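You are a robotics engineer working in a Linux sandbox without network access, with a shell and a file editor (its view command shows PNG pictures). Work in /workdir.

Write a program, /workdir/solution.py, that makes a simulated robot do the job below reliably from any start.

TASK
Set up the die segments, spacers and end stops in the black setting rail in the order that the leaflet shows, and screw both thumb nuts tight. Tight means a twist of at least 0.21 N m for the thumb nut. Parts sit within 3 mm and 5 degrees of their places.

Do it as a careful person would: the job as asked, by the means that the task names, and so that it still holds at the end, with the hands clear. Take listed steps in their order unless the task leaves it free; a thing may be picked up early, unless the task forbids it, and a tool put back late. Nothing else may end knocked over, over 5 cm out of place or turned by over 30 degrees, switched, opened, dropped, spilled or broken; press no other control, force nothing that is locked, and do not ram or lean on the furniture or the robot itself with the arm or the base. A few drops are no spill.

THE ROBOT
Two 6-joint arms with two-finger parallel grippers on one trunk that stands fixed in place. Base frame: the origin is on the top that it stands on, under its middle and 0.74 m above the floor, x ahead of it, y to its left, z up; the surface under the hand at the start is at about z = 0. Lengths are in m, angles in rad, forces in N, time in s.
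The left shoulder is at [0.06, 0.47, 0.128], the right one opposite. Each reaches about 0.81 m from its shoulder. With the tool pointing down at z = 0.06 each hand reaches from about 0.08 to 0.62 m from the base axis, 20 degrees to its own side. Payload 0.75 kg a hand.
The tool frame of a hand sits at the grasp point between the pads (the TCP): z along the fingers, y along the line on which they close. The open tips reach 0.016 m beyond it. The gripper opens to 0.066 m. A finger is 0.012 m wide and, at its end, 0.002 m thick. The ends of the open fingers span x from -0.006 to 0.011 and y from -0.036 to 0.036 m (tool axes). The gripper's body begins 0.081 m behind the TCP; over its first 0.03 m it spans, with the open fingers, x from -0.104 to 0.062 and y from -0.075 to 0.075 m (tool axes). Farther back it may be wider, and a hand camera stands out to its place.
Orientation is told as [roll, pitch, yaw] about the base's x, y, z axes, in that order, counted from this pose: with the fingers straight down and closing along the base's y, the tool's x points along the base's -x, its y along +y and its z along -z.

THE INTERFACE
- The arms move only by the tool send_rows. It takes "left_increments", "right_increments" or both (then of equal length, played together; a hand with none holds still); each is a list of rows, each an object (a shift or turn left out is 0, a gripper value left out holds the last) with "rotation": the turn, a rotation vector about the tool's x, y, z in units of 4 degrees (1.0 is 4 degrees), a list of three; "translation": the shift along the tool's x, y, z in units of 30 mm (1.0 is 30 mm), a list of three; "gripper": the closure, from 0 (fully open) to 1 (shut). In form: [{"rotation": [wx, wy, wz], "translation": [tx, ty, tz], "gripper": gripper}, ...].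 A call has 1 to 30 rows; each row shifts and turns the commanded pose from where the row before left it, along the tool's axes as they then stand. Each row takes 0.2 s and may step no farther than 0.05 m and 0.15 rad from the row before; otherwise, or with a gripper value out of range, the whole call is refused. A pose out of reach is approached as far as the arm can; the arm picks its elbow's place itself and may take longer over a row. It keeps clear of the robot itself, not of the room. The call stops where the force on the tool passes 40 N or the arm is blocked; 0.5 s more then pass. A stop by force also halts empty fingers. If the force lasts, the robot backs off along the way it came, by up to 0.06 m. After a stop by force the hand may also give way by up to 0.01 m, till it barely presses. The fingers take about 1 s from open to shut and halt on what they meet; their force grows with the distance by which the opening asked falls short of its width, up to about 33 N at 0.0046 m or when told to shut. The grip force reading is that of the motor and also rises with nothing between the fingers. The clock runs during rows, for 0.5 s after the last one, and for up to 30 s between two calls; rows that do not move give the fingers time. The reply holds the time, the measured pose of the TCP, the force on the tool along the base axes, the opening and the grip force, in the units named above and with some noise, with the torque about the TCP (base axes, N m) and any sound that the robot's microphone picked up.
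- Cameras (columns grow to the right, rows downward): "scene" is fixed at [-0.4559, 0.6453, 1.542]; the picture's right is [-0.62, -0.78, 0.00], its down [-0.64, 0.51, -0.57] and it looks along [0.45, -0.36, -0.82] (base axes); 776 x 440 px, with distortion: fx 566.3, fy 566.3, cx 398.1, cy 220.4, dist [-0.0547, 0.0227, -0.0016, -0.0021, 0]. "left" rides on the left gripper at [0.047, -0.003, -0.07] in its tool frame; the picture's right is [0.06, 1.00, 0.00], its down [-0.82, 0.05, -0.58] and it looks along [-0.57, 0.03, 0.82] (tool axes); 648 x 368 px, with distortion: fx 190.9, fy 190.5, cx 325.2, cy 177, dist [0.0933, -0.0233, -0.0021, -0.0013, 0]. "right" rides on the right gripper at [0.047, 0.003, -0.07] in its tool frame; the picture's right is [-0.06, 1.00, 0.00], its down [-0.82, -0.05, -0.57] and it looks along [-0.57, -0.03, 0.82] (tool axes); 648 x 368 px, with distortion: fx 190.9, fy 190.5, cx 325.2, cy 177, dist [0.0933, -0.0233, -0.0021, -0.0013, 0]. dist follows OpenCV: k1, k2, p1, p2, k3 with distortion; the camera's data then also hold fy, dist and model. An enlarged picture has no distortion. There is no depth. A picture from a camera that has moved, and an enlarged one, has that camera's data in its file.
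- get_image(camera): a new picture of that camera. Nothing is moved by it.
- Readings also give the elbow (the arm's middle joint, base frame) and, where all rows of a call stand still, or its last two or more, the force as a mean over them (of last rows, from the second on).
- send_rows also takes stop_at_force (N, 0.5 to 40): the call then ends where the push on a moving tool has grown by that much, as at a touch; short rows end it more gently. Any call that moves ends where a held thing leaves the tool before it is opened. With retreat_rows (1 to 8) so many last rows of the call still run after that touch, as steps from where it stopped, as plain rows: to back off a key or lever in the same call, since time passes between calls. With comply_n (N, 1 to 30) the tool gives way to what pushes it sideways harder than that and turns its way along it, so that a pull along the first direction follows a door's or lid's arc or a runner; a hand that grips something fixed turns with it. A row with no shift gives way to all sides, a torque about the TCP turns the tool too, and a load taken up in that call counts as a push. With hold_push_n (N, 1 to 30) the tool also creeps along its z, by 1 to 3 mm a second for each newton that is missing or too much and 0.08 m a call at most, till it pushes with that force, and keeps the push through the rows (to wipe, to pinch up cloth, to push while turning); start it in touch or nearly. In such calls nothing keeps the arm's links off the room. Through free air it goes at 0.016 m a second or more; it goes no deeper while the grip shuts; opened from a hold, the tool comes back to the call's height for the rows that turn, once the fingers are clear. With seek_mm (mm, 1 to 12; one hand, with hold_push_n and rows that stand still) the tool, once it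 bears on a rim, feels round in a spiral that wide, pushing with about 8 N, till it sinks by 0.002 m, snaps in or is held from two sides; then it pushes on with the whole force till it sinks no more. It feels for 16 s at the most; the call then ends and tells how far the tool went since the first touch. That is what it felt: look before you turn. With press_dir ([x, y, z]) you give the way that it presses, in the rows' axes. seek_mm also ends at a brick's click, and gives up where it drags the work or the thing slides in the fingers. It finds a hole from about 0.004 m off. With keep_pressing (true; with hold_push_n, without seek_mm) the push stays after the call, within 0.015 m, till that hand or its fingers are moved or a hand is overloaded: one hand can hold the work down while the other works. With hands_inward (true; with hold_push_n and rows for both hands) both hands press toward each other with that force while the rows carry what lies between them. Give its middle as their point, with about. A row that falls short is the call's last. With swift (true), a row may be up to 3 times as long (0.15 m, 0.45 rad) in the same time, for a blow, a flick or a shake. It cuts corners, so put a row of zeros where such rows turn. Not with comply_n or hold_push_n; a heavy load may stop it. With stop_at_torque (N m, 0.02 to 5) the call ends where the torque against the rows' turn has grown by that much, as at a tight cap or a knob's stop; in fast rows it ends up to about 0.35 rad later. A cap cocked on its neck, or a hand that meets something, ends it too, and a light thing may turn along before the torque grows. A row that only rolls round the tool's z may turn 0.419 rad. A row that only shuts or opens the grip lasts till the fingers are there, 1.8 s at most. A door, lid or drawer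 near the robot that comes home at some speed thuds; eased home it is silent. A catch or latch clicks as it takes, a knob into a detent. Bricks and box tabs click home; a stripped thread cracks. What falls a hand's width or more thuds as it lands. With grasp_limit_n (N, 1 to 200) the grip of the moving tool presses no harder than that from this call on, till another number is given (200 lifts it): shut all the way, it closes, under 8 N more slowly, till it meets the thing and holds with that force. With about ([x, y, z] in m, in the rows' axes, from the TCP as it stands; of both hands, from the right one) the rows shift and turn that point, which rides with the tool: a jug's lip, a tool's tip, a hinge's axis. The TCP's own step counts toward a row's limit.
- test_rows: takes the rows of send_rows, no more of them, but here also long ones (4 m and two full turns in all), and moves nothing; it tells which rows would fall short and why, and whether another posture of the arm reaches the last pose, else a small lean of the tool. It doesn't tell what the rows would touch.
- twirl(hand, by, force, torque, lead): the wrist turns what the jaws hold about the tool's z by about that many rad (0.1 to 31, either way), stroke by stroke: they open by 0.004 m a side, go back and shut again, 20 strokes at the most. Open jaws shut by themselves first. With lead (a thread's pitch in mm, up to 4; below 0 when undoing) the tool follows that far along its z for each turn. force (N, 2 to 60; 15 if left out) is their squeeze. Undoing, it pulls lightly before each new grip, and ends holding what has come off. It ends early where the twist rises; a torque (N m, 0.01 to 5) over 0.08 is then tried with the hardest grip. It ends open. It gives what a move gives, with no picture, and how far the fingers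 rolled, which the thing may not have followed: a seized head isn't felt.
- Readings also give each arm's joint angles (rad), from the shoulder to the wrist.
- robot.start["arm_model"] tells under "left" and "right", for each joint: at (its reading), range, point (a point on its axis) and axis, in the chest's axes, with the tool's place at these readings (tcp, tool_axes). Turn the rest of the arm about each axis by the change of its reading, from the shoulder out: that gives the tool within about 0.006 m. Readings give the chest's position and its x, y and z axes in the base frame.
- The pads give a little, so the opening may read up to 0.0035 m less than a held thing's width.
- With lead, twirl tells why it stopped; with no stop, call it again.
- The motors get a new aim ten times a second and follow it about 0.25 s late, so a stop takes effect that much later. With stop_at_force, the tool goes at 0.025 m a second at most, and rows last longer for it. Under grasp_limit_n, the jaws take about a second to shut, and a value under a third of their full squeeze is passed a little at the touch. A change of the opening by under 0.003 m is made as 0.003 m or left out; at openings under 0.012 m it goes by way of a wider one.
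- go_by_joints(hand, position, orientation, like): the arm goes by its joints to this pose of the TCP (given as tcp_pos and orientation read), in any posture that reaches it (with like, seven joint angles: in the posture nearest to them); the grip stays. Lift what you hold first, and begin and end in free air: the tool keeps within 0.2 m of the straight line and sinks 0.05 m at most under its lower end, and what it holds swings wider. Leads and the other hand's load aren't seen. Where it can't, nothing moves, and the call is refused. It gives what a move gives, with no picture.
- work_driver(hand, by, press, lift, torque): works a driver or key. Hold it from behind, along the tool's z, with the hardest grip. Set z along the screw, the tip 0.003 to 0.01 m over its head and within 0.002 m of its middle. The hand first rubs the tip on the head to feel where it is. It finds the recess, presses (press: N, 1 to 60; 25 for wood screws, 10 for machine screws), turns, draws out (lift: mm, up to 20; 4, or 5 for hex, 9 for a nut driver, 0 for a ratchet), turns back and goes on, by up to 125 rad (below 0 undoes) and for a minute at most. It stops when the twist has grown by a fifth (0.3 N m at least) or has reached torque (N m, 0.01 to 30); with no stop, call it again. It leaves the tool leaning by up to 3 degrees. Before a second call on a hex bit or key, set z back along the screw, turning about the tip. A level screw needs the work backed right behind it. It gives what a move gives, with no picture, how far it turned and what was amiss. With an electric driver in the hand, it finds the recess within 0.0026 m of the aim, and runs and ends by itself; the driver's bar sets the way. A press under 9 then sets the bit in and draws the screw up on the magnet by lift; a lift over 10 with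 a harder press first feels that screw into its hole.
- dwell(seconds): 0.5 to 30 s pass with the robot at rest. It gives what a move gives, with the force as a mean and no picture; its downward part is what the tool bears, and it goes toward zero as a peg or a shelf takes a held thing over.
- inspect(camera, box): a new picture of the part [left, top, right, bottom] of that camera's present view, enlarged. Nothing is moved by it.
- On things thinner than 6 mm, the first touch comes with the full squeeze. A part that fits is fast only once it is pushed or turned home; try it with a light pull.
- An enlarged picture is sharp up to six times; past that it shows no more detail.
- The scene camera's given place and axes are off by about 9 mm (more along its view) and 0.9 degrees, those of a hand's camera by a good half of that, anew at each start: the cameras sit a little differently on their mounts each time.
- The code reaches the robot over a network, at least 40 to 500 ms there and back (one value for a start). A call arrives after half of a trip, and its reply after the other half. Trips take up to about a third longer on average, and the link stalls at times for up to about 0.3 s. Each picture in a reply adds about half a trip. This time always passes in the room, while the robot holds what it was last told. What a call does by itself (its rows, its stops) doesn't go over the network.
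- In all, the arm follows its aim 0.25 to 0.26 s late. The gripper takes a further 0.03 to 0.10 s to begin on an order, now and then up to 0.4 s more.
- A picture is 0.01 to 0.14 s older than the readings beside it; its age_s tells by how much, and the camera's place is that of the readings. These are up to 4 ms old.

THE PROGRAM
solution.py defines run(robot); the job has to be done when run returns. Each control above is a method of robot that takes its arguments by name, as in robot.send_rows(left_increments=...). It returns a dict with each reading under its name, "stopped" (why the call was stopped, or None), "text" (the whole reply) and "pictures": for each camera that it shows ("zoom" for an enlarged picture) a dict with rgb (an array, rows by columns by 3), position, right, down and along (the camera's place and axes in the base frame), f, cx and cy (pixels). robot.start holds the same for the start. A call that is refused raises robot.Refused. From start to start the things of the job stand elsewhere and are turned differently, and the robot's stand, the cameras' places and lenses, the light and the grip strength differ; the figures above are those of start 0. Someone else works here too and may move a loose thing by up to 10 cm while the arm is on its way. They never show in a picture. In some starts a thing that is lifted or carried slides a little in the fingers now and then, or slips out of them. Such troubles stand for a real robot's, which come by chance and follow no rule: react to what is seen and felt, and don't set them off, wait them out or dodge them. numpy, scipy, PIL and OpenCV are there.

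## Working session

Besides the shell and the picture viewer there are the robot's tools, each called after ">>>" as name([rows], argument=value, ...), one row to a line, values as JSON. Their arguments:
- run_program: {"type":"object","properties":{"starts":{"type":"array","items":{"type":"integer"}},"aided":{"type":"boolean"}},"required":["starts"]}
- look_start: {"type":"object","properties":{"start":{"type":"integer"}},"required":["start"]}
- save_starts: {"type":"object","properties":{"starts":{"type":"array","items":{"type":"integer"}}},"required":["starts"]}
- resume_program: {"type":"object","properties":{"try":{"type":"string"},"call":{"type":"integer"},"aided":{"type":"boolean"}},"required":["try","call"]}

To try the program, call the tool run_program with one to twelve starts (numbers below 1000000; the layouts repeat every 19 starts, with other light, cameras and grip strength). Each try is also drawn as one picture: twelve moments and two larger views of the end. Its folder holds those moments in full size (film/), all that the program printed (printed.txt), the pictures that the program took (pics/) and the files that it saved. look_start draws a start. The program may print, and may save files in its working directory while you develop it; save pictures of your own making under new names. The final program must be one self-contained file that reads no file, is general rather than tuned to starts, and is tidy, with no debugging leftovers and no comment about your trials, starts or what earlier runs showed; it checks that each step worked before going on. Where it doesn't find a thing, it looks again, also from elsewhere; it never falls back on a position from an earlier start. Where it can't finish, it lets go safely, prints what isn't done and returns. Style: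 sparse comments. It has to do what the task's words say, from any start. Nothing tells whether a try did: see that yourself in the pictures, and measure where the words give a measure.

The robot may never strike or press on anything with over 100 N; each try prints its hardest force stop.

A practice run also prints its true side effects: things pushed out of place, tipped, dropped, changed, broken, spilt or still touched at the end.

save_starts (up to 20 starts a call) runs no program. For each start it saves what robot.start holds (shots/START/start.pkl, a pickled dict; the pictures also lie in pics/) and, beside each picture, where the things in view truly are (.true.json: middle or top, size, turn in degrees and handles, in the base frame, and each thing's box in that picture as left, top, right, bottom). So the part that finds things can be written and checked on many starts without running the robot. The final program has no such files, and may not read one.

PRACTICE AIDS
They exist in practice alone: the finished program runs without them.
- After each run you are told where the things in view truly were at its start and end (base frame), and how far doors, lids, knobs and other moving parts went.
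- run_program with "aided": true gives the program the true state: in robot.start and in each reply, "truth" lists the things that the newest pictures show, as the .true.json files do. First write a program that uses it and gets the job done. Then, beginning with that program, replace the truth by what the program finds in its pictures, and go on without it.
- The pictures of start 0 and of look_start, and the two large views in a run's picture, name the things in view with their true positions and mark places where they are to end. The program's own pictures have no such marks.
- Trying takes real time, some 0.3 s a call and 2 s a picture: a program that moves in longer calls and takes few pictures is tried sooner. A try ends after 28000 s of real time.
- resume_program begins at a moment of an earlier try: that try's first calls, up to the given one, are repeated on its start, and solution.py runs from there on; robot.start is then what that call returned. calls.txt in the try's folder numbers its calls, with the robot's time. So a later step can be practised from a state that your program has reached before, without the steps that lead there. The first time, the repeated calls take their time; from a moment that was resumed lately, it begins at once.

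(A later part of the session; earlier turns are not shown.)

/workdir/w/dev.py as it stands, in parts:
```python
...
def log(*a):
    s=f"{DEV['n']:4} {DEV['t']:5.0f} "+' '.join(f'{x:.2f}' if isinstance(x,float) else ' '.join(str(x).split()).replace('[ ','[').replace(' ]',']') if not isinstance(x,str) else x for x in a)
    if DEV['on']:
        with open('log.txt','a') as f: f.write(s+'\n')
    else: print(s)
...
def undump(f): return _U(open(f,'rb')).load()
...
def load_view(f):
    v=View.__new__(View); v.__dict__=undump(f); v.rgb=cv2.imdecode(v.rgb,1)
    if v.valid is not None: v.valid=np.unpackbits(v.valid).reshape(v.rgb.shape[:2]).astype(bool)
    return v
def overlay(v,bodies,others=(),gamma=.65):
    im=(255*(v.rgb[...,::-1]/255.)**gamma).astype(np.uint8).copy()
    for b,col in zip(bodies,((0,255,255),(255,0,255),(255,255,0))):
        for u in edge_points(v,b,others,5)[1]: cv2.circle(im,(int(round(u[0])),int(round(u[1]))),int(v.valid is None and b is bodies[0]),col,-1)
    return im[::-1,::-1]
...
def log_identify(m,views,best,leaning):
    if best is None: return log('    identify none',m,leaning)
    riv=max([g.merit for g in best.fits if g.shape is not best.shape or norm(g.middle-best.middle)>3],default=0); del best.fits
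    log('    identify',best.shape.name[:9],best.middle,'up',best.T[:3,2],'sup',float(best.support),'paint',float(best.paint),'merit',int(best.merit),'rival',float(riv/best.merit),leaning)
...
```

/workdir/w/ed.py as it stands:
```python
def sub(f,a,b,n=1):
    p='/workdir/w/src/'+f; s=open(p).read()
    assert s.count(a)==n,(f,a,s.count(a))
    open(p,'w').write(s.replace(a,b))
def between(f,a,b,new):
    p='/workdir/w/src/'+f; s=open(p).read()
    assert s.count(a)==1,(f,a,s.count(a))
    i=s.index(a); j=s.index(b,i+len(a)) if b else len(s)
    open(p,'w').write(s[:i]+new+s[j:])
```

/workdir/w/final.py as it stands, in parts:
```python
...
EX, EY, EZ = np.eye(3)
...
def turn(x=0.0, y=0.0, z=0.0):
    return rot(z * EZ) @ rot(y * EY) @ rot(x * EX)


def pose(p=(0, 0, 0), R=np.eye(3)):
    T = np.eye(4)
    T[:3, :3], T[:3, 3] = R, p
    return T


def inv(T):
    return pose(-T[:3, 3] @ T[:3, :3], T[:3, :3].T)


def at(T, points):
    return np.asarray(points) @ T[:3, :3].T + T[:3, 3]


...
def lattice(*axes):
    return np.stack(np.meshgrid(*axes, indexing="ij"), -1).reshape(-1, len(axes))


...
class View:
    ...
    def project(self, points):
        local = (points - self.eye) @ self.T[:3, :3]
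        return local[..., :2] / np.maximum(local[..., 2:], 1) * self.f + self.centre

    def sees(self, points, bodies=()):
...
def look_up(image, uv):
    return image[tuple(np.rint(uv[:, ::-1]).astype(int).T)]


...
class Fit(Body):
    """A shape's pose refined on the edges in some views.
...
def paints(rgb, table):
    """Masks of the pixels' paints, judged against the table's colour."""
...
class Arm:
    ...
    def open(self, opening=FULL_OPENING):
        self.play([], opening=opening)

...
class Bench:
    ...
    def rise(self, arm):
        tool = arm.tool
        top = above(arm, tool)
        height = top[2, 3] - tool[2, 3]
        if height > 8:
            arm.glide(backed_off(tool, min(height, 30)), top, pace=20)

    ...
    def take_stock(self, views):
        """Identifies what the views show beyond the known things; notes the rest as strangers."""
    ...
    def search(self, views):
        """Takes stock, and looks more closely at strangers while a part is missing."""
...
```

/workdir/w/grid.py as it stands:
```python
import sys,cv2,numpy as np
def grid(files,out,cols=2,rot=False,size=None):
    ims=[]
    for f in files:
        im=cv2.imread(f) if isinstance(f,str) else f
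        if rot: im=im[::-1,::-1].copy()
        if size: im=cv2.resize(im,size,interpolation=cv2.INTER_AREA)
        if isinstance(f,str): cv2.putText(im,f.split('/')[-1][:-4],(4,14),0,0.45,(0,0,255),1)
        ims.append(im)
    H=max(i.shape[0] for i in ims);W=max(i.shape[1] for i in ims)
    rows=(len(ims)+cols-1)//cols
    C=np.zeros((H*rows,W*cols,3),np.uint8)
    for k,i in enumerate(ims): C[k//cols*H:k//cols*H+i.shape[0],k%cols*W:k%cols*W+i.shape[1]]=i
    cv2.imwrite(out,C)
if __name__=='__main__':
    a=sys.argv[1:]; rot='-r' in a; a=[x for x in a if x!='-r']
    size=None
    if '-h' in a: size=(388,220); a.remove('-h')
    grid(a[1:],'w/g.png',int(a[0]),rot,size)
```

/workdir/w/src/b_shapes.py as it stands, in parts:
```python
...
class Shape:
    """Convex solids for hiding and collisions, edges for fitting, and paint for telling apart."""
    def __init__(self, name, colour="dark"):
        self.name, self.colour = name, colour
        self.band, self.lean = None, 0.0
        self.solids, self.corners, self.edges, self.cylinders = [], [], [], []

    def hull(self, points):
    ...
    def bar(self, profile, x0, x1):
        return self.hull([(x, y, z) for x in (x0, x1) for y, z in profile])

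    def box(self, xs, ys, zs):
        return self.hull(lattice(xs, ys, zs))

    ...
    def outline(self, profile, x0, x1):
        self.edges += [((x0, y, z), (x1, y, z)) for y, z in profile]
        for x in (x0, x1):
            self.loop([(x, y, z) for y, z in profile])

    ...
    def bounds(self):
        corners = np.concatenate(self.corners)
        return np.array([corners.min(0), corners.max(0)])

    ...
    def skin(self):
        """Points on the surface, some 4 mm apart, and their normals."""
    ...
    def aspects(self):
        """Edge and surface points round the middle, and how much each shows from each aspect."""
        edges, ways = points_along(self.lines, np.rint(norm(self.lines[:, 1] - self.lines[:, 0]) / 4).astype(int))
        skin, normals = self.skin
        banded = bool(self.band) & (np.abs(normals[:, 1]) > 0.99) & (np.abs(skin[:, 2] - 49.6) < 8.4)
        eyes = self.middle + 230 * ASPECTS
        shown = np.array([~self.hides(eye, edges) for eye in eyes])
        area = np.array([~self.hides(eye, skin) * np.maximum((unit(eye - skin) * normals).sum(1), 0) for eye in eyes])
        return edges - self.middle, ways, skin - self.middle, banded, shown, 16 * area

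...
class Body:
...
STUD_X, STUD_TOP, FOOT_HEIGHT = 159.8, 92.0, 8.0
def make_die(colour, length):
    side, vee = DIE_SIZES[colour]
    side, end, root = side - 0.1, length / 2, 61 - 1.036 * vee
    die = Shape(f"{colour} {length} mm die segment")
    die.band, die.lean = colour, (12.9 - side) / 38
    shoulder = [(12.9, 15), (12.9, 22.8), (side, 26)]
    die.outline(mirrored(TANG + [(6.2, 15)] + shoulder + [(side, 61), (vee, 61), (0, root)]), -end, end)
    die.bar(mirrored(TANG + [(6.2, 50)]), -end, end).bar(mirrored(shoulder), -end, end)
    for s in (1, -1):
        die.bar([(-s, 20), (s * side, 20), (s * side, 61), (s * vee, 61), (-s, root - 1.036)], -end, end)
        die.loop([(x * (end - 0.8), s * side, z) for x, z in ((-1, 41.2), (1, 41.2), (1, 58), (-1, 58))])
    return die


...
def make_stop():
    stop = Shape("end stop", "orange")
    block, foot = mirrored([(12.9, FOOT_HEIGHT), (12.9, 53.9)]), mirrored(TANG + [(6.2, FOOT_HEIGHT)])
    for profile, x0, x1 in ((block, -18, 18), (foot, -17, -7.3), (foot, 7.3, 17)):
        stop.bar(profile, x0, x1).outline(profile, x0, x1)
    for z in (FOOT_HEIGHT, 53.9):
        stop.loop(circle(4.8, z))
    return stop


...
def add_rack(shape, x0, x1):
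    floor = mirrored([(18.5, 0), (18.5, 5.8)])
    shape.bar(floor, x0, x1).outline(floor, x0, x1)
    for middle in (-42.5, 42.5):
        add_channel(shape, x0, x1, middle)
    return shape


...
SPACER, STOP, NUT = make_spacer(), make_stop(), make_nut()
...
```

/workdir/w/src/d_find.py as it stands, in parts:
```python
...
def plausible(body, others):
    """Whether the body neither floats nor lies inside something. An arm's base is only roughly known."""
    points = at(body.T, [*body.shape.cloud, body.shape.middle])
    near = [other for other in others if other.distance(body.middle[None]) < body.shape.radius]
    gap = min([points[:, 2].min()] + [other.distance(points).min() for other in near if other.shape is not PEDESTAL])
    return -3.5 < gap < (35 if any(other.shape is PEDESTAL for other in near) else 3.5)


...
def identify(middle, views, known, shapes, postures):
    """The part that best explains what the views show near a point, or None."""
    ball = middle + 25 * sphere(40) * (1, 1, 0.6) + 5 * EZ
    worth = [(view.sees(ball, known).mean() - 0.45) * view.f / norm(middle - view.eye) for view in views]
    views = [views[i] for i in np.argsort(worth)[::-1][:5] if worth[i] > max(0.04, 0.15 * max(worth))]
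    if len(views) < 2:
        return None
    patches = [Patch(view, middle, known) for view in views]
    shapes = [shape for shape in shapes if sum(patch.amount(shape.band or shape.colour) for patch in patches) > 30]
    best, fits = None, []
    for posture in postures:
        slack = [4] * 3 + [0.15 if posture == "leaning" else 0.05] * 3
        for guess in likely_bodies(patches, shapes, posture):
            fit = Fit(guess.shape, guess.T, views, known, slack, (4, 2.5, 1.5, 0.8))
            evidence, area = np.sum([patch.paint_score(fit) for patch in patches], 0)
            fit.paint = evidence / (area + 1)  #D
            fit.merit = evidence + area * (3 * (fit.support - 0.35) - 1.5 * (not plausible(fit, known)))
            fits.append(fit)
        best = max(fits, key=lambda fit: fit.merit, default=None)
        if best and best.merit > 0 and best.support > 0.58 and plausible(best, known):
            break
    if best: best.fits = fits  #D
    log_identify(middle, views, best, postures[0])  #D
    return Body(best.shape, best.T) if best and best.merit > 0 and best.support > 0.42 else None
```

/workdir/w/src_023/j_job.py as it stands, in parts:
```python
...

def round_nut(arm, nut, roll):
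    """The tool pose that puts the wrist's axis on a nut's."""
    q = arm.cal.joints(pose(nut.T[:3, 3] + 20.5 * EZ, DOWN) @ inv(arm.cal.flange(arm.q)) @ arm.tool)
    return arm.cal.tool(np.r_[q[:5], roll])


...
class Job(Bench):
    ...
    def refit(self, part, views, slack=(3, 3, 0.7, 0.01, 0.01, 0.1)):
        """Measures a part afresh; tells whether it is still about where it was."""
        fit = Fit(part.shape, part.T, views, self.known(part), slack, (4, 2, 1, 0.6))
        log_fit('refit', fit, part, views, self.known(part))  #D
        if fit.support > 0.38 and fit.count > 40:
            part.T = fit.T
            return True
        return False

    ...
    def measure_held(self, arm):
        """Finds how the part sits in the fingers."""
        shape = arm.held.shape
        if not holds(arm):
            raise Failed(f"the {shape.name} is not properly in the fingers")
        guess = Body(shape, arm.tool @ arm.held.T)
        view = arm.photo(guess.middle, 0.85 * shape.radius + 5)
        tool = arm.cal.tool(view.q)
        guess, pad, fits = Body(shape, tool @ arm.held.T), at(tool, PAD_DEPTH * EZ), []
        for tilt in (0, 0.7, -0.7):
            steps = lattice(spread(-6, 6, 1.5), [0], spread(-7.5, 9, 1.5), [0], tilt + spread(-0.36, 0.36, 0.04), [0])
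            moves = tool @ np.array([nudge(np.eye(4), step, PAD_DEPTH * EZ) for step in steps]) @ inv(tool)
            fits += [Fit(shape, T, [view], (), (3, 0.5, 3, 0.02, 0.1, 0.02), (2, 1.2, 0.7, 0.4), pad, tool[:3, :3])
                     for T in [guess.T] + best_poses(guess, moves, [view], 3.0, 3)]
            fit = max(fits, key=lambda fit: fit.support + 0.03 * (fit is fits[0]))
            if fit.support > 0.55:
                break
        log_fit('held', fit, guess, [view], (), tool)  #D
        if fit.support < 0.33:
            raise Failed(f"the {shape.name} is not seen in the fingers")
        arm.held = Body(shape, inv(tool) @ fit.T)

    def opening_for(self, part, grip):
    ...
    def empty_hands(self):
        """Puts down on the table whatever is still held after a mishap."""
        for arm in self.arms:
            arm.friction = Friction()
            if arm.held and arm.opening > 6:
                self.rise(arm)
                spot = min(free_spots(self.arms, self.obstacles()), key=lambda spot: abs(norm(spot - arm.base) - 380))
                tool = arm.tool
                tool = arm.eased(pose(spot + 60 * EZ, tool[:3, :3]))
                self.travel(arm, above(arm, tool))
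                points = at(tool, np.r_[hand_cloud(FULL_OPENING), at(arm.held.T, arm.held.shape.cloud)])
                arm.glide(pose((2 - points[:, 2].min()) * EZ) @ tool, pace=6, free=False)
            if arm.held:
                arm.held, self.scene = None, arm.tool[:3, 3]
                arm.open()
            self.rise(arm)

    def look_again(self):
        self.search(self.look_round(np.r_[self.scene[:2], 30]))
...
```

View /workdir/w/g.png

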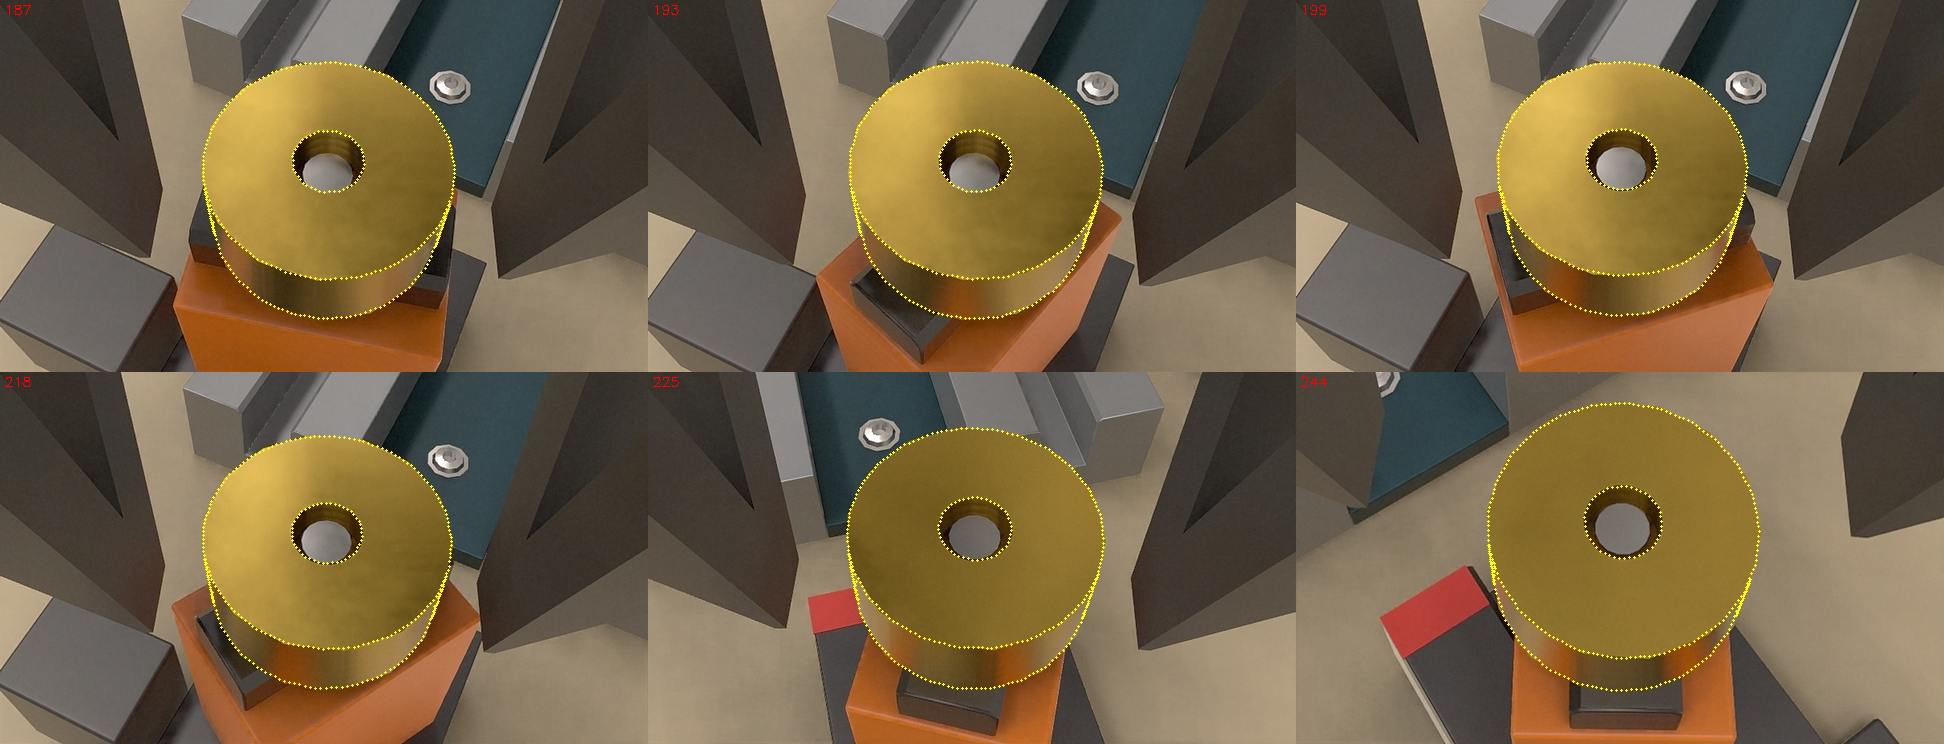

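```bash
cd /workdir && export OMP_NUM_THREADS=1 OPENBLAS_NUM_THREADS=1 && python3 - <<'E'
exec(open('/workdir/w/ed.py').read())
f='b_shapes.py'
sub(f,'''        self.band, self.lean = None, 0.0
''','''        self.band, self.lean = None, 0.0
        self.marked = lambda points, normals: np.zeros(len(points), bool)
''')
sub(f,'''        banded = bool(self.band) & (np.abs(normals[:, 1]) > 0.99) & (np.abs(skin[:, 2] - 49.6) < 8.4)
''','')
sub(f,'''skin - self.middle, banded, shown''','''skin - self.middle, self.marked(skin, normals), shown''')
sub(f,'''(12.9 - side) / 38
''','''(12.9 - side) / 38
    die.marked = lambda points, normals: (np.abs(normals[:, 1]) > 0.99) & (np.abs(points[:, 2] - 49.6) < 8.4)
''')
sub(f,'''    stop = Shape("end stop", "orange")
''','''    stop = Shape("end stop", "orange")
    stop.marked = lambda points, normals: points[:, 2] < FOOT_HEIGHT - 0.5
''')
f='d_find.py'
sub(f,'''        if best and best.merit > 0 and best.support > 0.58 and plausible(best, known):
            break
''','''        if best and best.merit > 0 and best.support > 0.58 and plausible(best, known):
            shapes = [best.shape]
''')
s=open('w/src/'+f).read().replace('banded','marked'); open('w/src/'+f,'w').write(s)
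sub('j_job.py','''                arm.open()
            self.rise(arm)''','''                arm.open()
            elif arm.opening < 40:
                arm.open(arm.opening + 12)
            self.rise(arm)''')
E
cat > w/r7.py <<'E'
exec(open('/workdir/w/lib.py').read())
run,c,a,b=sys.argv[1],*map(int,sys.argv[2:5])
job=undump(f'/workdir/runs/{run}/c{c:04}.pk')
views=[load_view(f) for f in sorted(glob.glob(f'/workdir/runs/{run}/v*.pk')) if a<=int(f[-7:-3])<=b]
if len(sys.argv)>5: job.parts=[]
t=time.time(); job.take_stock(views); print(time.time()-t)
E
python3 w/r7.py 029_start25 68 68 78 | cut -c1-170; grep "identify end" runs/029_start2[126]/log.txt | cut -c1-170;  python3 w/r7.py 029_start25 53 0 53 all | cut -c1-170
```

```text
   0     0     identify end stop [-448.3 -1.8 33.2] up [-0. -0. -1.] sup 0.72 paint 1.82 merit 22884 rival 0.98 upright
   0     0   stock 18 missing [] strangers [(array([-217.8, -12.4, 42.8]), 35.62544573897779)]
1.6623477935791016
runs/029_start21/log.txt:  53    97     identify end stop [-442.3 -42.1 47.] up [0. -0. 1.] sup 0.62 paint 1.66 merit 23014 rival 0.00 upright
runs/029_start21/log.txt:  53    97     identify end stop [442.3 -42.5 47.5] up [-0. -0. 1.] sup 0.86 paint 1.70 merit 27488 rival 0.00 upright
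runs/029_start21/log.txt: 843  1387     identify end stop [447.3 -0.4 25.2] up [-0. -0. 1.] sup 0.10 paint 1.29 merit 4311 rival -1.19 upright
runs/029_start21/log.txt: 843  1387     identify end stop [435.1 -1.9 51.7] up [0. 0. -1.] sup 0.12 paint 0.78 merit 721 rival 0.64 upright
runs/029_start21/log.txt: 843  1387     identify end stop [447.3 -0.4 25.2] up [-0. -0. 1.] sup 0.10 paint 1.29 merit 4311 rival -1.19 upright
runs/029_start21/log.txt: 843  1387     identify end stop [435.1 -1.9 51.7] up [0. 0. -1.] sup 0.12 paint 0.78 merit 721 rival 0.64 upright
runs/029_start21/log.txt: 843  1387     identify end stop [449.3 -4.5 28.5] up [-0. -0. 1.] sup 0.15 paint 1.53 merit -4260 rival 1.01 upright
runs/029_start21/log.txt: 852  1414     identify end stop [448.7 -3.8 24.8] up [-0. -0. 1.] sup 0.09 paint 1.61 merit -5440 rival 1.07 upright
runs/029_start21/log.txt: 852  1414     identify end stop [434.2 1.3 38.7] up [0.9 -0.4 -0.] sup 0.08 paint 0.96 merit 1308 rival 0.30 upright
runs/029_start21/log.txt: 852  1414     identify end stop [450.2 -5.1 30.2] up [-0. -0. 1.] sup 0.10 paint 1.49 merit -6100 rival 1.15 upright
runs/029_start21/log.txt: 852  1414     identify end stop [448.7 -3.8 24.8] up [-0. -0. 1.] sup 0.09 paint 1.61 merit -5440 rival 1.07 upright
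runs/029_start21/log.txt: 852  1414     identify end stop [434.2 1.3 38.7] up [0.9 -0.4 -0.] sup 0.08 paint 0.96 merit 1308 rival 0.30 upright
runs/029_start21/log.txt: 852  1414     identify end stop [450.2 -5.1 30.2] up [-0. -0. 1.] sup 0.10 paint 1.49 merit -6100 rival 1.15 upright
runs/029_start21/log.txt: 852  1414     identify end stop [450.5 0.4 20.6] up [-1. 0. 0.] sup 0.12 paint 1.27 merit 5093 rival 0.96 upright
runs/029_start21/log.txt: 852  1414     identify end stop [449.2 -3. 32.1] up [-0. -0.8 0.6] sup 0.68 paint 1.63 merit 26351 rival 0.89 leaning
runs/029_start21/log.txt:1684  2545     identify end stop [160.9 0.1 55.2] up [0. -0. -1.] sup 0.77 paint 1.53 merit 14329 rival 0.61 upright
runs/029_start21/log.txt:1707  2589     identify end stop [161.1 0.2 55.] up [0. 0. -1.] sup 0.76 paint 1.53 merit 15967 rival 0.54 upright
runs/029_start21/log.txt:1730  2633     identify end stop [161. 0.1 55.] up [0. 0. -1.] sup 0.81 paint 1.50 merit 16850 rival 0.53 upright
runs/029_start21/log.txt:1753  2677     identify end stop [160.7 0.4 55.2] up [-0. 0. -1.] sup 0.63 paint 1.52 merit 17045 rival 0.46 upright
runs/029_start21/log.txt:1775  2719     identify end stop [160.7 0. 55.3] up [0. 0. -1.] sup 0.69 paint 1.53 merit 18230 rival 0.49 upright
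runs/029_start22/log.txt:  53    92     identify end stop [-441.9 -42.4 47.2] up [-0. 0. 1.] sup 0.82 paint 1.61 merit 27310 rival 0.00 upright
runs/029_start22/log.txt:  53    92     identify end stop [442.4 -42.1 47.5] up [-0. -0. 1.] sup 0.63 paint 1.38 merit 19238 rival 0.00 upright
runs/029_start22/log.txt:  53    92     identify end stop [424.7 -44.6 59.1] up [1. -0. -0.] sup 0.26 paint 0.90 merit -5448 rival 1.15 upright
runs/029_start22/log.txt:  75   151     identify end stop [-443. -42.7 47.] up [0. -0. 1.] sup 0.95 paint 1.84 merit 34085 rival 0.00 upright
runs/029_start26/log.txt:  53    91     identify end stop [-441.7 -42.3 47.2] up [-0. 0. 1.] sup 0.75 paint 1.67 merit 26042 rival 0.00 upright
runs/029_start26/log.txt:  53    91     identify end stop [442.2 -42.3 47.] up [-0. -0. 1.] sup 0.80 paint 1.56 merit 26747 rival 0.00 upright
runs/029_start26/log.txt:  53    91     identify end stop [425.2 -43.9 56.4] up [1. -0. -0.] sup 0.32 paint 0.92 merit -4188 rival 1.16 upright
runs/029_start26/log.txt: 720  1104     identify end stop [442.5 5.4 47.9] up [0.1 1. 0.] sup 0.14 paint 1.67 merit 10000 rival 0.70 upright
runs/029_start26/log.txt: 720  1104     identify end stop [442.5 5.4 47.9] up [0.1 1. 0.] sup 0.14 paint 1.67 merit 10000 rival 0.70 upright
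runs/029_start26/log.txt: 720  1104     identify end stop [450.4 9.8 45.4] up [-0.7 -0.8 -0.] sup 0.17 paint 1.43 merit -5294 rival 1.09 upright
runs/029_start26/log.txt: 720  1104     identify end stop [424.9 2. 59.2] up [0.7 0.7 0.] sup 0.16 paint 1.03 merit 2892 rival 0.70 upright
runs/029_start26/log.txt: 720  1104     identify end stop [442.8 1.9 47.2] up [-0. 1. 0.1] sup 0.17 paint 1.56 merit 9884 rival 0.96 upright
runs/029_start26/log.txt: 729  1135     identify end stop [440.8 4.5 46.3] up [-0.1 1. 0.] sup 0.15 paint 1.66 merit 10702 rival 0.69 upright
runs/029_start26/log.txt: 729  1135     identify end stop [433.7 1.9 54.2] up [-0. 0. 1.] sup 0.10 paint 1.25 merit 4255 rival 0.96 upright
runs/029_start26/log.txt: 729  1135     identify end stop [447.5 10.7 45.1] up [0. 0. 1.] sup 0.12 paint 1.57 merit -4660 rival 1.23 upright
runs/029_start26/log.txt: 729  1135     identify end stop [440.8 4.5 46.3] up [-0.1 1. 0.] sup 0.15 paint 1.66 merit 10702 rival 0.69 upright
runs/029_start26/log.txt: 729  1135     identify end stop [433.7 1.9 54.2] up [-0. 0. 1.] sup 0.10 paint 1.25 merit 4255 rival 0.96 upright
runs/029_start26/log.txt: 729  1135     identify end stop [447.5 10.7 45.1] up [0. 0. 1.] sup 0.12 paint 1.57 merit -4660 rival 1.23 upright
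runs/029_start26/log.txt: 729  1135     identify end stop [442.5 1.5 48.] up [-0. 1. 0.1] sup 0.15 paint 1.57 merit 9814 rival 0.82 upright
runs/029_start26/log.txt: 729  1135     identify end stop [441.9 1.1 47.7] up [-0. 0.8 0.6] sup 0.67 paint 1.76 merit 28512 rival 0.78 leaning
runs/029_start26/log.txt: 752  1199     identify end stop [439.3 6.8 39.5] up [0. -1. -0.2] sup 0.74 paint 1.85 merit 24734 rival 0.99 upright
runs/029_start26/log.txt: 812  1295     identify end stop [143.7 -154.8 26.9] up [0. 0. -1.] sup 0.64 paint 1.37 merit 21856 rival 0.34 upright
   0     0     identify end stop [441.9 -42.7 47.7] up [-0. -0. 1.] sup 0.87 paint 1.74 merit 25589 rival -0.07 upright
   0     0     identify blue 60 m [306.8 42.1 43.4] up [0. -0. 1.] sup 0.61 paint 0.69 merit 21194 rival 0.57 upright
   0     0     identify blue 40 m [-244.3 113.4 29.5] up [0. 0. 1.] sup 0.70 paint 0.89 merit 21244 rival 0.59 upright
   0     0     identify green 60  [430.1 42.5 44.] up [-0. -0. 1.] sup 0.68 paint 0.56 merit 17828 rival 0.59 upright
   0     0     identify end stop [-442.3 -42.4 47.4] up [-0. 0. 1.] sup 0.90 paint 1.63 merit 27841 rival -0.00 upright
   0     0     identify yellow 40 [67.5 -93.7 29.6] up [0. -0. 1.] sup 0.51 paint 0.69 merit 12275 rival 0.67 upright
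   0     0     identify green 40  [403.2 -102. 32.6] up [-0. -0. 1.] sup 0.58 paint 0.06 merit 6030 rival 0.63 upright
   0     0     identify green 25  [168.7 -164.4 31.4] up [0. 0. 1.] sup 0.36 paint 0.61 merit 4677 rival 0.71 upright
   0     0     identify yellow 25 [-35.7 -81.1 31.] up [-0. 0. 1.] sup 0.49 paint 0.59 merit 8744 rival 0.59 upright
   0     0     identify blue 25 m [161.4 76.2 32.1] up [0. 0. 1.] sup 0.49 paint 0.62 merit 9284 rival 0.94 upright
   0     0     identify green 15  [378.6 -43. 44.5] up [0. 0. 1.] sup 0.68 paint 0.48 merit 8466 rival 0.21 upright
   0     0     identify yellow 60 [-332. 42.7 43.5] up [-0. 0. 1.] sup 0.78 paint 0.61 merit 26046 rival 0.58 upright
   0     0     identify thumb nut [-46.2 -163.6 9.8] up [0. -0. 1.] sup 0.56 paint 1.63 merit 9519 rival 0.59 upright
   0     0     identify spacer [-145.9 -39. 23.5] up [-0. -0. 1.] sup 0.56 paint 0.26 merit 4600 rival 0.79 upright
   0     0     identify blue 15 m [-401. 42.8 43.5] up [-0. 0. 1.] sup 0.72 paint 0.19 merit 7563 rival -1.18 upright
   0     0     identify spacer [57.9 114.3 21.8] up [0. -0. 1.] sup 0.42 paint 0.35 merit 3385 rival 0.13 upright
   0     0     identify thumb nut [-46.4 74.4 9.6] up [0. 0. 1.] sup 0.43 paint 1.28 merit 6150 rival 0.72 upright
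   0     0     identify yellow 15 [-378.4 -42.4 43.5] up [0. -0. 1.] sup 0.75 paint 0.36 merit 10368 rival 0.61 upright
   0     0     identify blue 40 m [308. 24.8 63.4] up [-0. 0. 1.] sup 0.22 paint 0.13 merit -19026 rival 1.03 upright
   0     0     identify green 25  [168.7 -164.4 31.4] up [0. 0. 1.] sup 0.36 paint 0.61 merit 4678 rival 0.74 upright
   0     0     identify none [-188.5 177.7 52.6] upright
   0     0     identify none [-111.8 162.6 32.1] upright
   0     0     identify spacer [-412.8 10.6 58.1] up [-0. 0. 1.] sup 0.20 paint 0.06 merit -9150 rival 1.06 upright
   0     0   stock 17 missing ['green 25 mm die segment'] strangers [(array([171.1, -164.3, 34.5]), 866.6624330652727), (array([-188.5, 177.7, 52.6]), 51.79091176045016),
41.78841757774353
```

```bash
cd /workdir && export OMP_NUM_THREADS=1 OPENBLAS_NUM_THREADS=1 && cat > w/r8.py <<'E'
exec(open('/workdir/w/lib.py').read())
ims=[]
for n in (83,103):
    v=load_view(f'/workdir/runs/029_start25/v{n:04}.pk'); d=undump(f'/workdir/runs/029_start25/f{n:04}_refit.pk')
    T=d['fit'].T@pose((0,0,61.9),turn(x=np.pi))
    f=Fit(STOP,T,[v],d['others'],[1]*3+[.02]*3,(1,.5)); print(f.support)
    ims.append(cv2.resize(overlay(v,[f],d['others'],.5),(800,800)))
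cv2.imwrite('/workdir/w/g.png',np.hstack(ims))
E
python3 w/r8.py
```

```text
0.8029695
0.80379385
```

View /workdir/w/g.png

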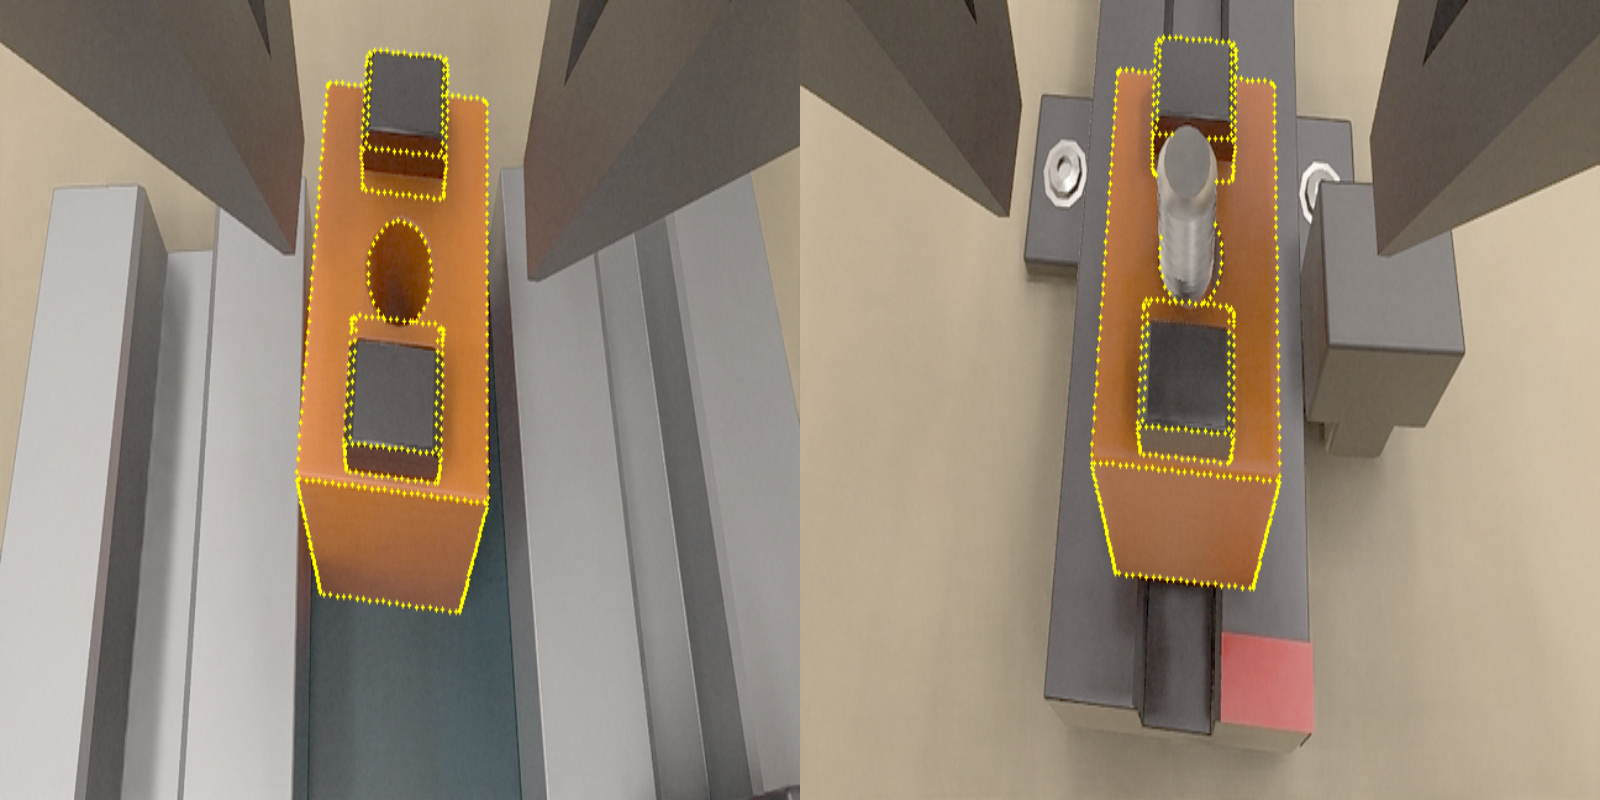

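```bash
cd /workdir && export OMP_NUM_THREADS=1 OPENBLAS_NUM_THREADS=1 && python3 - <<'E'
exec(open('/workdir/w/ed.py').read())
f='b_shapes.py'
sub(f,'(foot, -17, -7.3), (foot, 7.3, 17)','(foot, -16.9, -9.1), (foot, 9.1, 16.9)')
E
cat >> w/r7.py <<'E'
E
sed -i 's/^t=time.time(); job.take_stock/def log_identify(m,views,best,l):\n    if best: print(best.shape.name[:9],[(f.T[:3,2].round(1).tolist(),round(float(f.support),2),round(float(f.paint),2),int(f.merit)) for f in sorted(best.fits,key=lambda f:-f.merit)[:3]])\nt=time.time(); job.take_stock/' w/r7.py
python3 w/r7.py 029_start25 68 68 78 | cut -c1-200
python3 - <<'E'
exec(open('/workdir/w/ed.py').read())
f='b_shapes.py'
sub(f,'shape.bar(floor, x0, x1).outline(floor, x0, x1)','shape.box((x0, x1), (-66.5, 66.5), (-20, 5.8)).outline(floor, x0, x1)')
E
python3 w/r7.py 029_start25 68 68 78 | cut -c1-200;  grep -v "settle\|CHECK\|stock\|dip" runs/029_start21/log.txt | awk '$1>=852 && $1<=1000' | cut -c1-170 | tail -n +8 | head -40
```

```text
end stop [([-0.0, -0.0, -1.0], 0.81, 1.94, 25547), ([-0.0, -0.0, -1.0], 0.82, 1.91, 25527), ([0.0, 0.0, 1.0], 0.82, 1.51, 22532)]
   0     0   stock 18 missing [] strangers [(array([-217.8, -12.4, 42.8]), 35.62544573897779)]
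1.6033363342285156
end stop [([-0.0, -0.0, -1.0], 0.81, 1.94, 25547), ([-0.0, -0.0, -1.0], 0.82, 1.91, 25527), ([0.0, 0.0, 1.0], 0.82, 1.51, 10912)]
   0     0   stock 18 missing [] strangers [(array([-217.8, -12.4, 42.8]), 35.62544573897779)]
1.6560680866241455
 852  1414     identify end stop [449.2 -3. 32.1] up [-0. -0.8 0.6] sup 0.68 paint 1.63 merit 26351 rival 0.89 leaning
 852  1414 FILL end stop [159.8 0. 20.] from [449.2 -3. 32.1] up [-0. -0.8 0.6]
 852  1414   picking right cost 5.51 grip z [-0. -0.5 -0.9] y [-1. 0. 0.]
 857  1452     refit end stop n 184 sup 0.91 moved [0.3 0.1 0.2] [0.3 -0.1 -0.2] at [449.6 -2.9 32.3]
 862  1459   gripped 35.30 36.00
 864  1461     held end stop n 144 sup 0.90 moved [0. 0.2 -0.2] [-0.2 -0.2 -0.8] at [451.3 -3.9 134.6]
 864  1461   destination inf 4.36
 864  1461   to [252. -150.3 0.] [0. 0. 1.] False
 867  1467     held end stop n 199 sup 0.92 moved [-0.5 -0.1 2.3] [-0. -2.1 0.7] at [254.8 -146.8 39.8]
 870  1471   set down [3.8 2.5 -2.7 0.4 -0.8 0.6]
 873  1474     refit end stop n 193 sup 0.44 moved [0.4 -2.2 -0.7] [-0.7 -0.4 1.8] at [255.8 -150.2 26.2]
 873  1474 FILL end stop [159.8 0. 20.] from [255.8 -150.2 26.2] up [-0. 0. 1.]
 873  1474   picking right cost 0.93 grip z [0. 0. -1.] y [-0. -1. 0.]
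 879  1484     refit end stop n 193 sup 0.41 moved [0.4 0.7 -0.1] [-0.3 0.3 2.6] at [256.2 -149.6 26.1]
 882  1489   gripped 25.70 26.00
 884  1491     held end stop n 215 sup 0.89 moved [0.9 -0.3 6.8] [0.8 1. 0.1] at [259.3 -149.3 133.3]
 884  1491   to [159.8 0. 20.] [0. 0. 1.] True
 888  1501     held end stop n 214 sup 0.92 moved [0.1 0.1 -0.2] [-0.2 -0. 0.] at [158.4 -0.4 128.4]
 898  1513     refit end stop n 121 sup 0.89 moved [0.3 -0.4 0.6] [0.1 -0. -0.2] at [160.1 -0.4 47.5]
 898  1513   PLACED end stop [0.4 -0.3 0.6]
 898  1513 FILL thumb nut [159.8 0. 74.] from [-21.3 -251.7 7.4] up [0. 0. 1.]
 898  1513   picking right cost 6.75 grip z [-0. -0.3 -0.9] y [-1. 0. 0.]
 904  1526     refit thumb nut n 200 sup 0.82 moved [0.5 0.5 1.3] [-0.1 0. -1.4] at [-20.8 -251.2 8.7]
 909  1532   gripped 29.00 29.00
 911  1535     held thumb nut n 199 sup 0.99 moved [1.3 0.1 -0.5] [-0.4 2.1 -0.3] at [-21.3 -251. 120.3]
 911  1535   destination inf 5.19
 911  1535   to [24. -162.3 0.] [0. 0. 1.] False
 914  1541     held thumb nut n 198 sup 0.99 moved [-0. -0. -0.] [-0.2 -0.1 -0.3] at [24.4 -163.7 25.6]
 918  1547   set down [-1. 0.7 0.5 0.1 0.3 -0.2]
 921  1550     refit thumb nut n 204 sup 0.97 moved [-0.7 0.7 0.4] [0.1 0.1 0.4] at [22.4 -161. 9.4]
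 921  1550 FILL thumb nut [159.8 0. 74.] from [22.4 -161. 9.4] up [0. -0. 1.]
 921  1550   picking right cost 1.41 grip z [0. 0. -1.] y [-1. 0. 0.]
 927  1558     refit thumb nut n 213 sup 0.92 moved [0. -0.1 -0.1] [0. -0.1 0.1] at [22.4 -161.2 9.3]
 929  1561   gripped 29.00 29.00
 930  1564   STOP send_rows stopped in row 5 (right hand): the held thing left the tool; the commanded pose is now the measured one time: 1563.5 | left_tcp_pos: [0.2971, 
 930  1564 TROUBLE the right arm: stopped in row 5 (right hand): the held thing left the tool; the commanded pose is now the measured one
 942  1584     identify thumb nut [23.7 -165.9 8.8] up [-0. 0. 1.] sup 0.85 paint 1.72 merit 14270 rival 0.00 upright
 942  1584 FILL thumb nut [159.8 0. 74.] from [23.7 -165.9 8.8] up [-0. 0. 1.]
 942  1584   picking right cost 1.46 grip z [0. 0. -1.] y [-0.5 -0.9 0.]
 947  1595     refit thumb nut n 216 sup 0.94 moved [0.5 0.2 0.4] [0.1 -0. 0.1] at [24.1 -165.7 9.2]
```

```bash
cd /workdir && python3 - <<'E'
import glob,re,collections,numpy as np
S=collections.defaultdict(list)
for f in glob.glob('runs/0[12][0-9]_*/log.txt'):
    if int(f[5:8])<17: continue
    for l in open(f):
        m=re.search(r'(refit|held) (\w+).* n (\d+) sup ([\d.]+) moved',l)
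        if m: S[m[1],{'end':'stop','thumb':'nut','spacer':'spacer'}.get(m[2],'die')].append(float(m[4]))
for k,v in sorted(S.items()): v=np.sort(v); print(k,len(v),v[:22].tolist(),np.percentile(v,[5,50]))
E
```

```text
('held', 'die') 528 [0.28, 0.29, 0.34, 0.34, 0.36, 0.36, 0.38, 0.38, 0.38, 0.42, 0.48, 0.49, 0.51, 0.56, 0.57, 0.6, 0.63, 0.63, 0.63, 0.65, 0.66, 0.66] [0.68 0.89]
('held', 'nut') 116 [0.75, 0.86, 0.86, 0.87, 0.89, 0.89, 0.89, 0.91, 0.91, 0.91, 0.91, 0.92, 0.92, 0.92, 0.92, 0.93, 0.93, 0.93, 0.93, 0.93, 0.93, 0.93] [0.89 0.96]
('held', 'spacer') 142 [0.74, 0.75, 0.75, 0.84, 0.86, 0.87, 0.87, 0.88, 0.88, 0.88, 0.88, 0.88, 0.89, 0.89, 0.89, 0.89, 0.89, 0.89, 0.89, 0.89, 0.89, 0.9] [0.88  0.945]
('held', 'stop') 97 [0.7, 0.77, 0.79, 0.81, 0.87, 0.88, 0.88, 0.89, 0.89, 0.9, 0.9, 0.91, 0.91, 0.91, 0.92, 0.92, 0.92, 0.92, 0.92, 0.92, 0.94, 0.94] [0.878 0.96 ]
('refit', 'die') 753 [0.05, 0.07, 0.08, 0.11, 0.11, 0.2, 0.24, 0.31, 0.35, 0.47, 0.55, 0.56, 0.56, 0.57, 0.58, 0.58, 0.59, 0.59, 0.6, 0.6, 0.61, 0.62] [0.65 0.87]
('refit', 'nut') 204 [0.0, 0.15, 0.18, 0.7, 0.72, 0.79, 0.81, 0.82, 0.82, 0.82, 0.83, 0.83, 0.83, 0.83, 0.84, 0.84, 0.84, 0.84, 0.84, 0.84, 0.84, 0.85] [0.83 0.92]
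('refit', 'spacer') 169 [0.6, 0.61, 0.62, 0.63, 0.63, 0.63, 0.64, 0.65, 0.66, 0.66, 0.66, 0.67, 0.67, 0.67, 0.68, 0.68, 0.69, 0.7, 0.7, 0.71, 0.71, 0.71] [0.66 0.86]
('refit', 'stop') 141 [0.13, 0.38, 0.41, 0.44, 0.45, 0.71, 0.74, 0.74, 0.75, 0.77, 0.77, 0.8, 0.82, 0.82, 0.82, 0.83, 0.83, 0.83, 0.84, 0.84, 0.85, 0.85] [0.74 0.94]
```

```bash
cd /workdir && export OMP_NUM_THREADS=1 OPENBLAS_NUM_THREADS=1 && python3 - <<'E'
exec(open('/workdir/w/ed.py').read())
f='j_job.py'
s=open('w/src/'+f).read()
if 'def upended' not in s:
    sub(f,'if fit.support > 0.38 and fit.count > 40:','if fit.support > (0.4 if part.shape.colour == "dark" else 0.56) and fit.count > 40:')
    sub(f,'''def round_nut(''','''def upended(stop, view):
    """Whether an end stop's dark feet show on the face that is taken for its top."""
    spots = at(stop.T, lattice([-14, -12, 12, 14], [-3, 0, 3], [STOP.bounds[1, 2]]))
    spots = spots[view.sees(spots, [stop])]
    return look_up(paints(view.rgb, view.table)["dark"], view.project(spots)).sum() > max(0.6 * len(spots), 6)


def round_nut(''')
    sub(f,'''        arm.held = Body(shape, inv(tool) @ fit.T)
''','''        if shape is STOP and upended(fit, view):
            log('  UPENDED')  #D
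            fit.T = fit.T @ pose((STOP.bounds[1, 2] + FOOT_HEIGHT) * EZ, turn(x=np.pi))
        arm.held = Body(shape, inv(tool) @ fit.T)
''')
E
cat > w/r9.py <<'E'
exec(open('/workdir/w/lib.py').read())
for f in sorted(glob.glob('/workdir/runs/0[12][0-9]_*/log.txt')):
    if int(f[14:17])<19: continue
    out=[]
    for l in open(f):
        if 'held end stop' in l:
            n=int(l.split()[0]); d=f[:-7]; v=load_view(d+f'v{n:04}.pk'); b=undump(d+f'f{n:04}_held.pk')['fit']
            spots = at(b.T, lattice([-14, -12, 12, 14], [-3, 0, 3], [STOP.bounds[1, 2]])); spots = spots[v.sees(spots, [b])]
            m=paints(v.rgb,v.table); out.append(f"{look_up(m['dark'],v.project(spots)).sum()}/{look_up(m['orange'],v.project(spots)).sum()}/{len(spots)}"+'*'*int(upended(b,v)))
    if out: print(f[14:-8],*out)
E
python3 w/r9.py
```

```text
019_start1 0/12/12 0/12/12 0/12/12 0/12/12
019_start17 0/12/12 0/12/12 0/12/12 0/12/12
019_start18 0/12/12 0/12/12 0/12/12 0/12/12
019_start19 0/12/12 0/12/12 0/12/12 0/12/12
019_start23 0/12/12 0/12/12 0/12/12 0/12/12 0/12/12
019_start29 0/12/12 0/12/12 0/12/12 0/12/12 0/12/12
019_start31 0/12/12 0/12/12 0/12/12 0/12/12
019_start33 0/12/12 0/12/12 0/12/12 0/12/12
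020_start16 0/12/12 0/12/12
023_start16 0/12/12 0/12/12 0/12/12 0/12/12 0/12/12 0/12/12 0/12/12
023_start35 0/12/12 0/12/12
023_start40 0/12/12 0/12/12 0/12/12 0/12/12
023_start41 0/12/12 0/12/12 0/12/12 0/12/12
023_start42 0/12/12 0/12/12 0/12/12 0/12/12 0/12/12
023_start44 0/12/12 0/12/12 0/12/12 0/12/12
023_start54 0/12/12 0/12/12
023_start92 0/12/12 0/12/12
025_start201 0/12/12 0/12/12 0/12/12
029_start20 0/12/12 0/12/12
029_start21 0/12/12 0/12/12 12/0/12* 6/0/12 12/0/12* 12/0/12*
029_start22 0/12/12 0/12/12 0/12/12 0/12/12
029_start24 0/12/12 0/12/12 0/12/12 0/12/12
029_start25 12/0/12* 12/0/12*
029_start26 0/12/12 0/12/12 12/0/12* 12/0/12* 12/0/12* 12/0/12* 0/0/0 0/0/0 0/0/12 0/12/12
```

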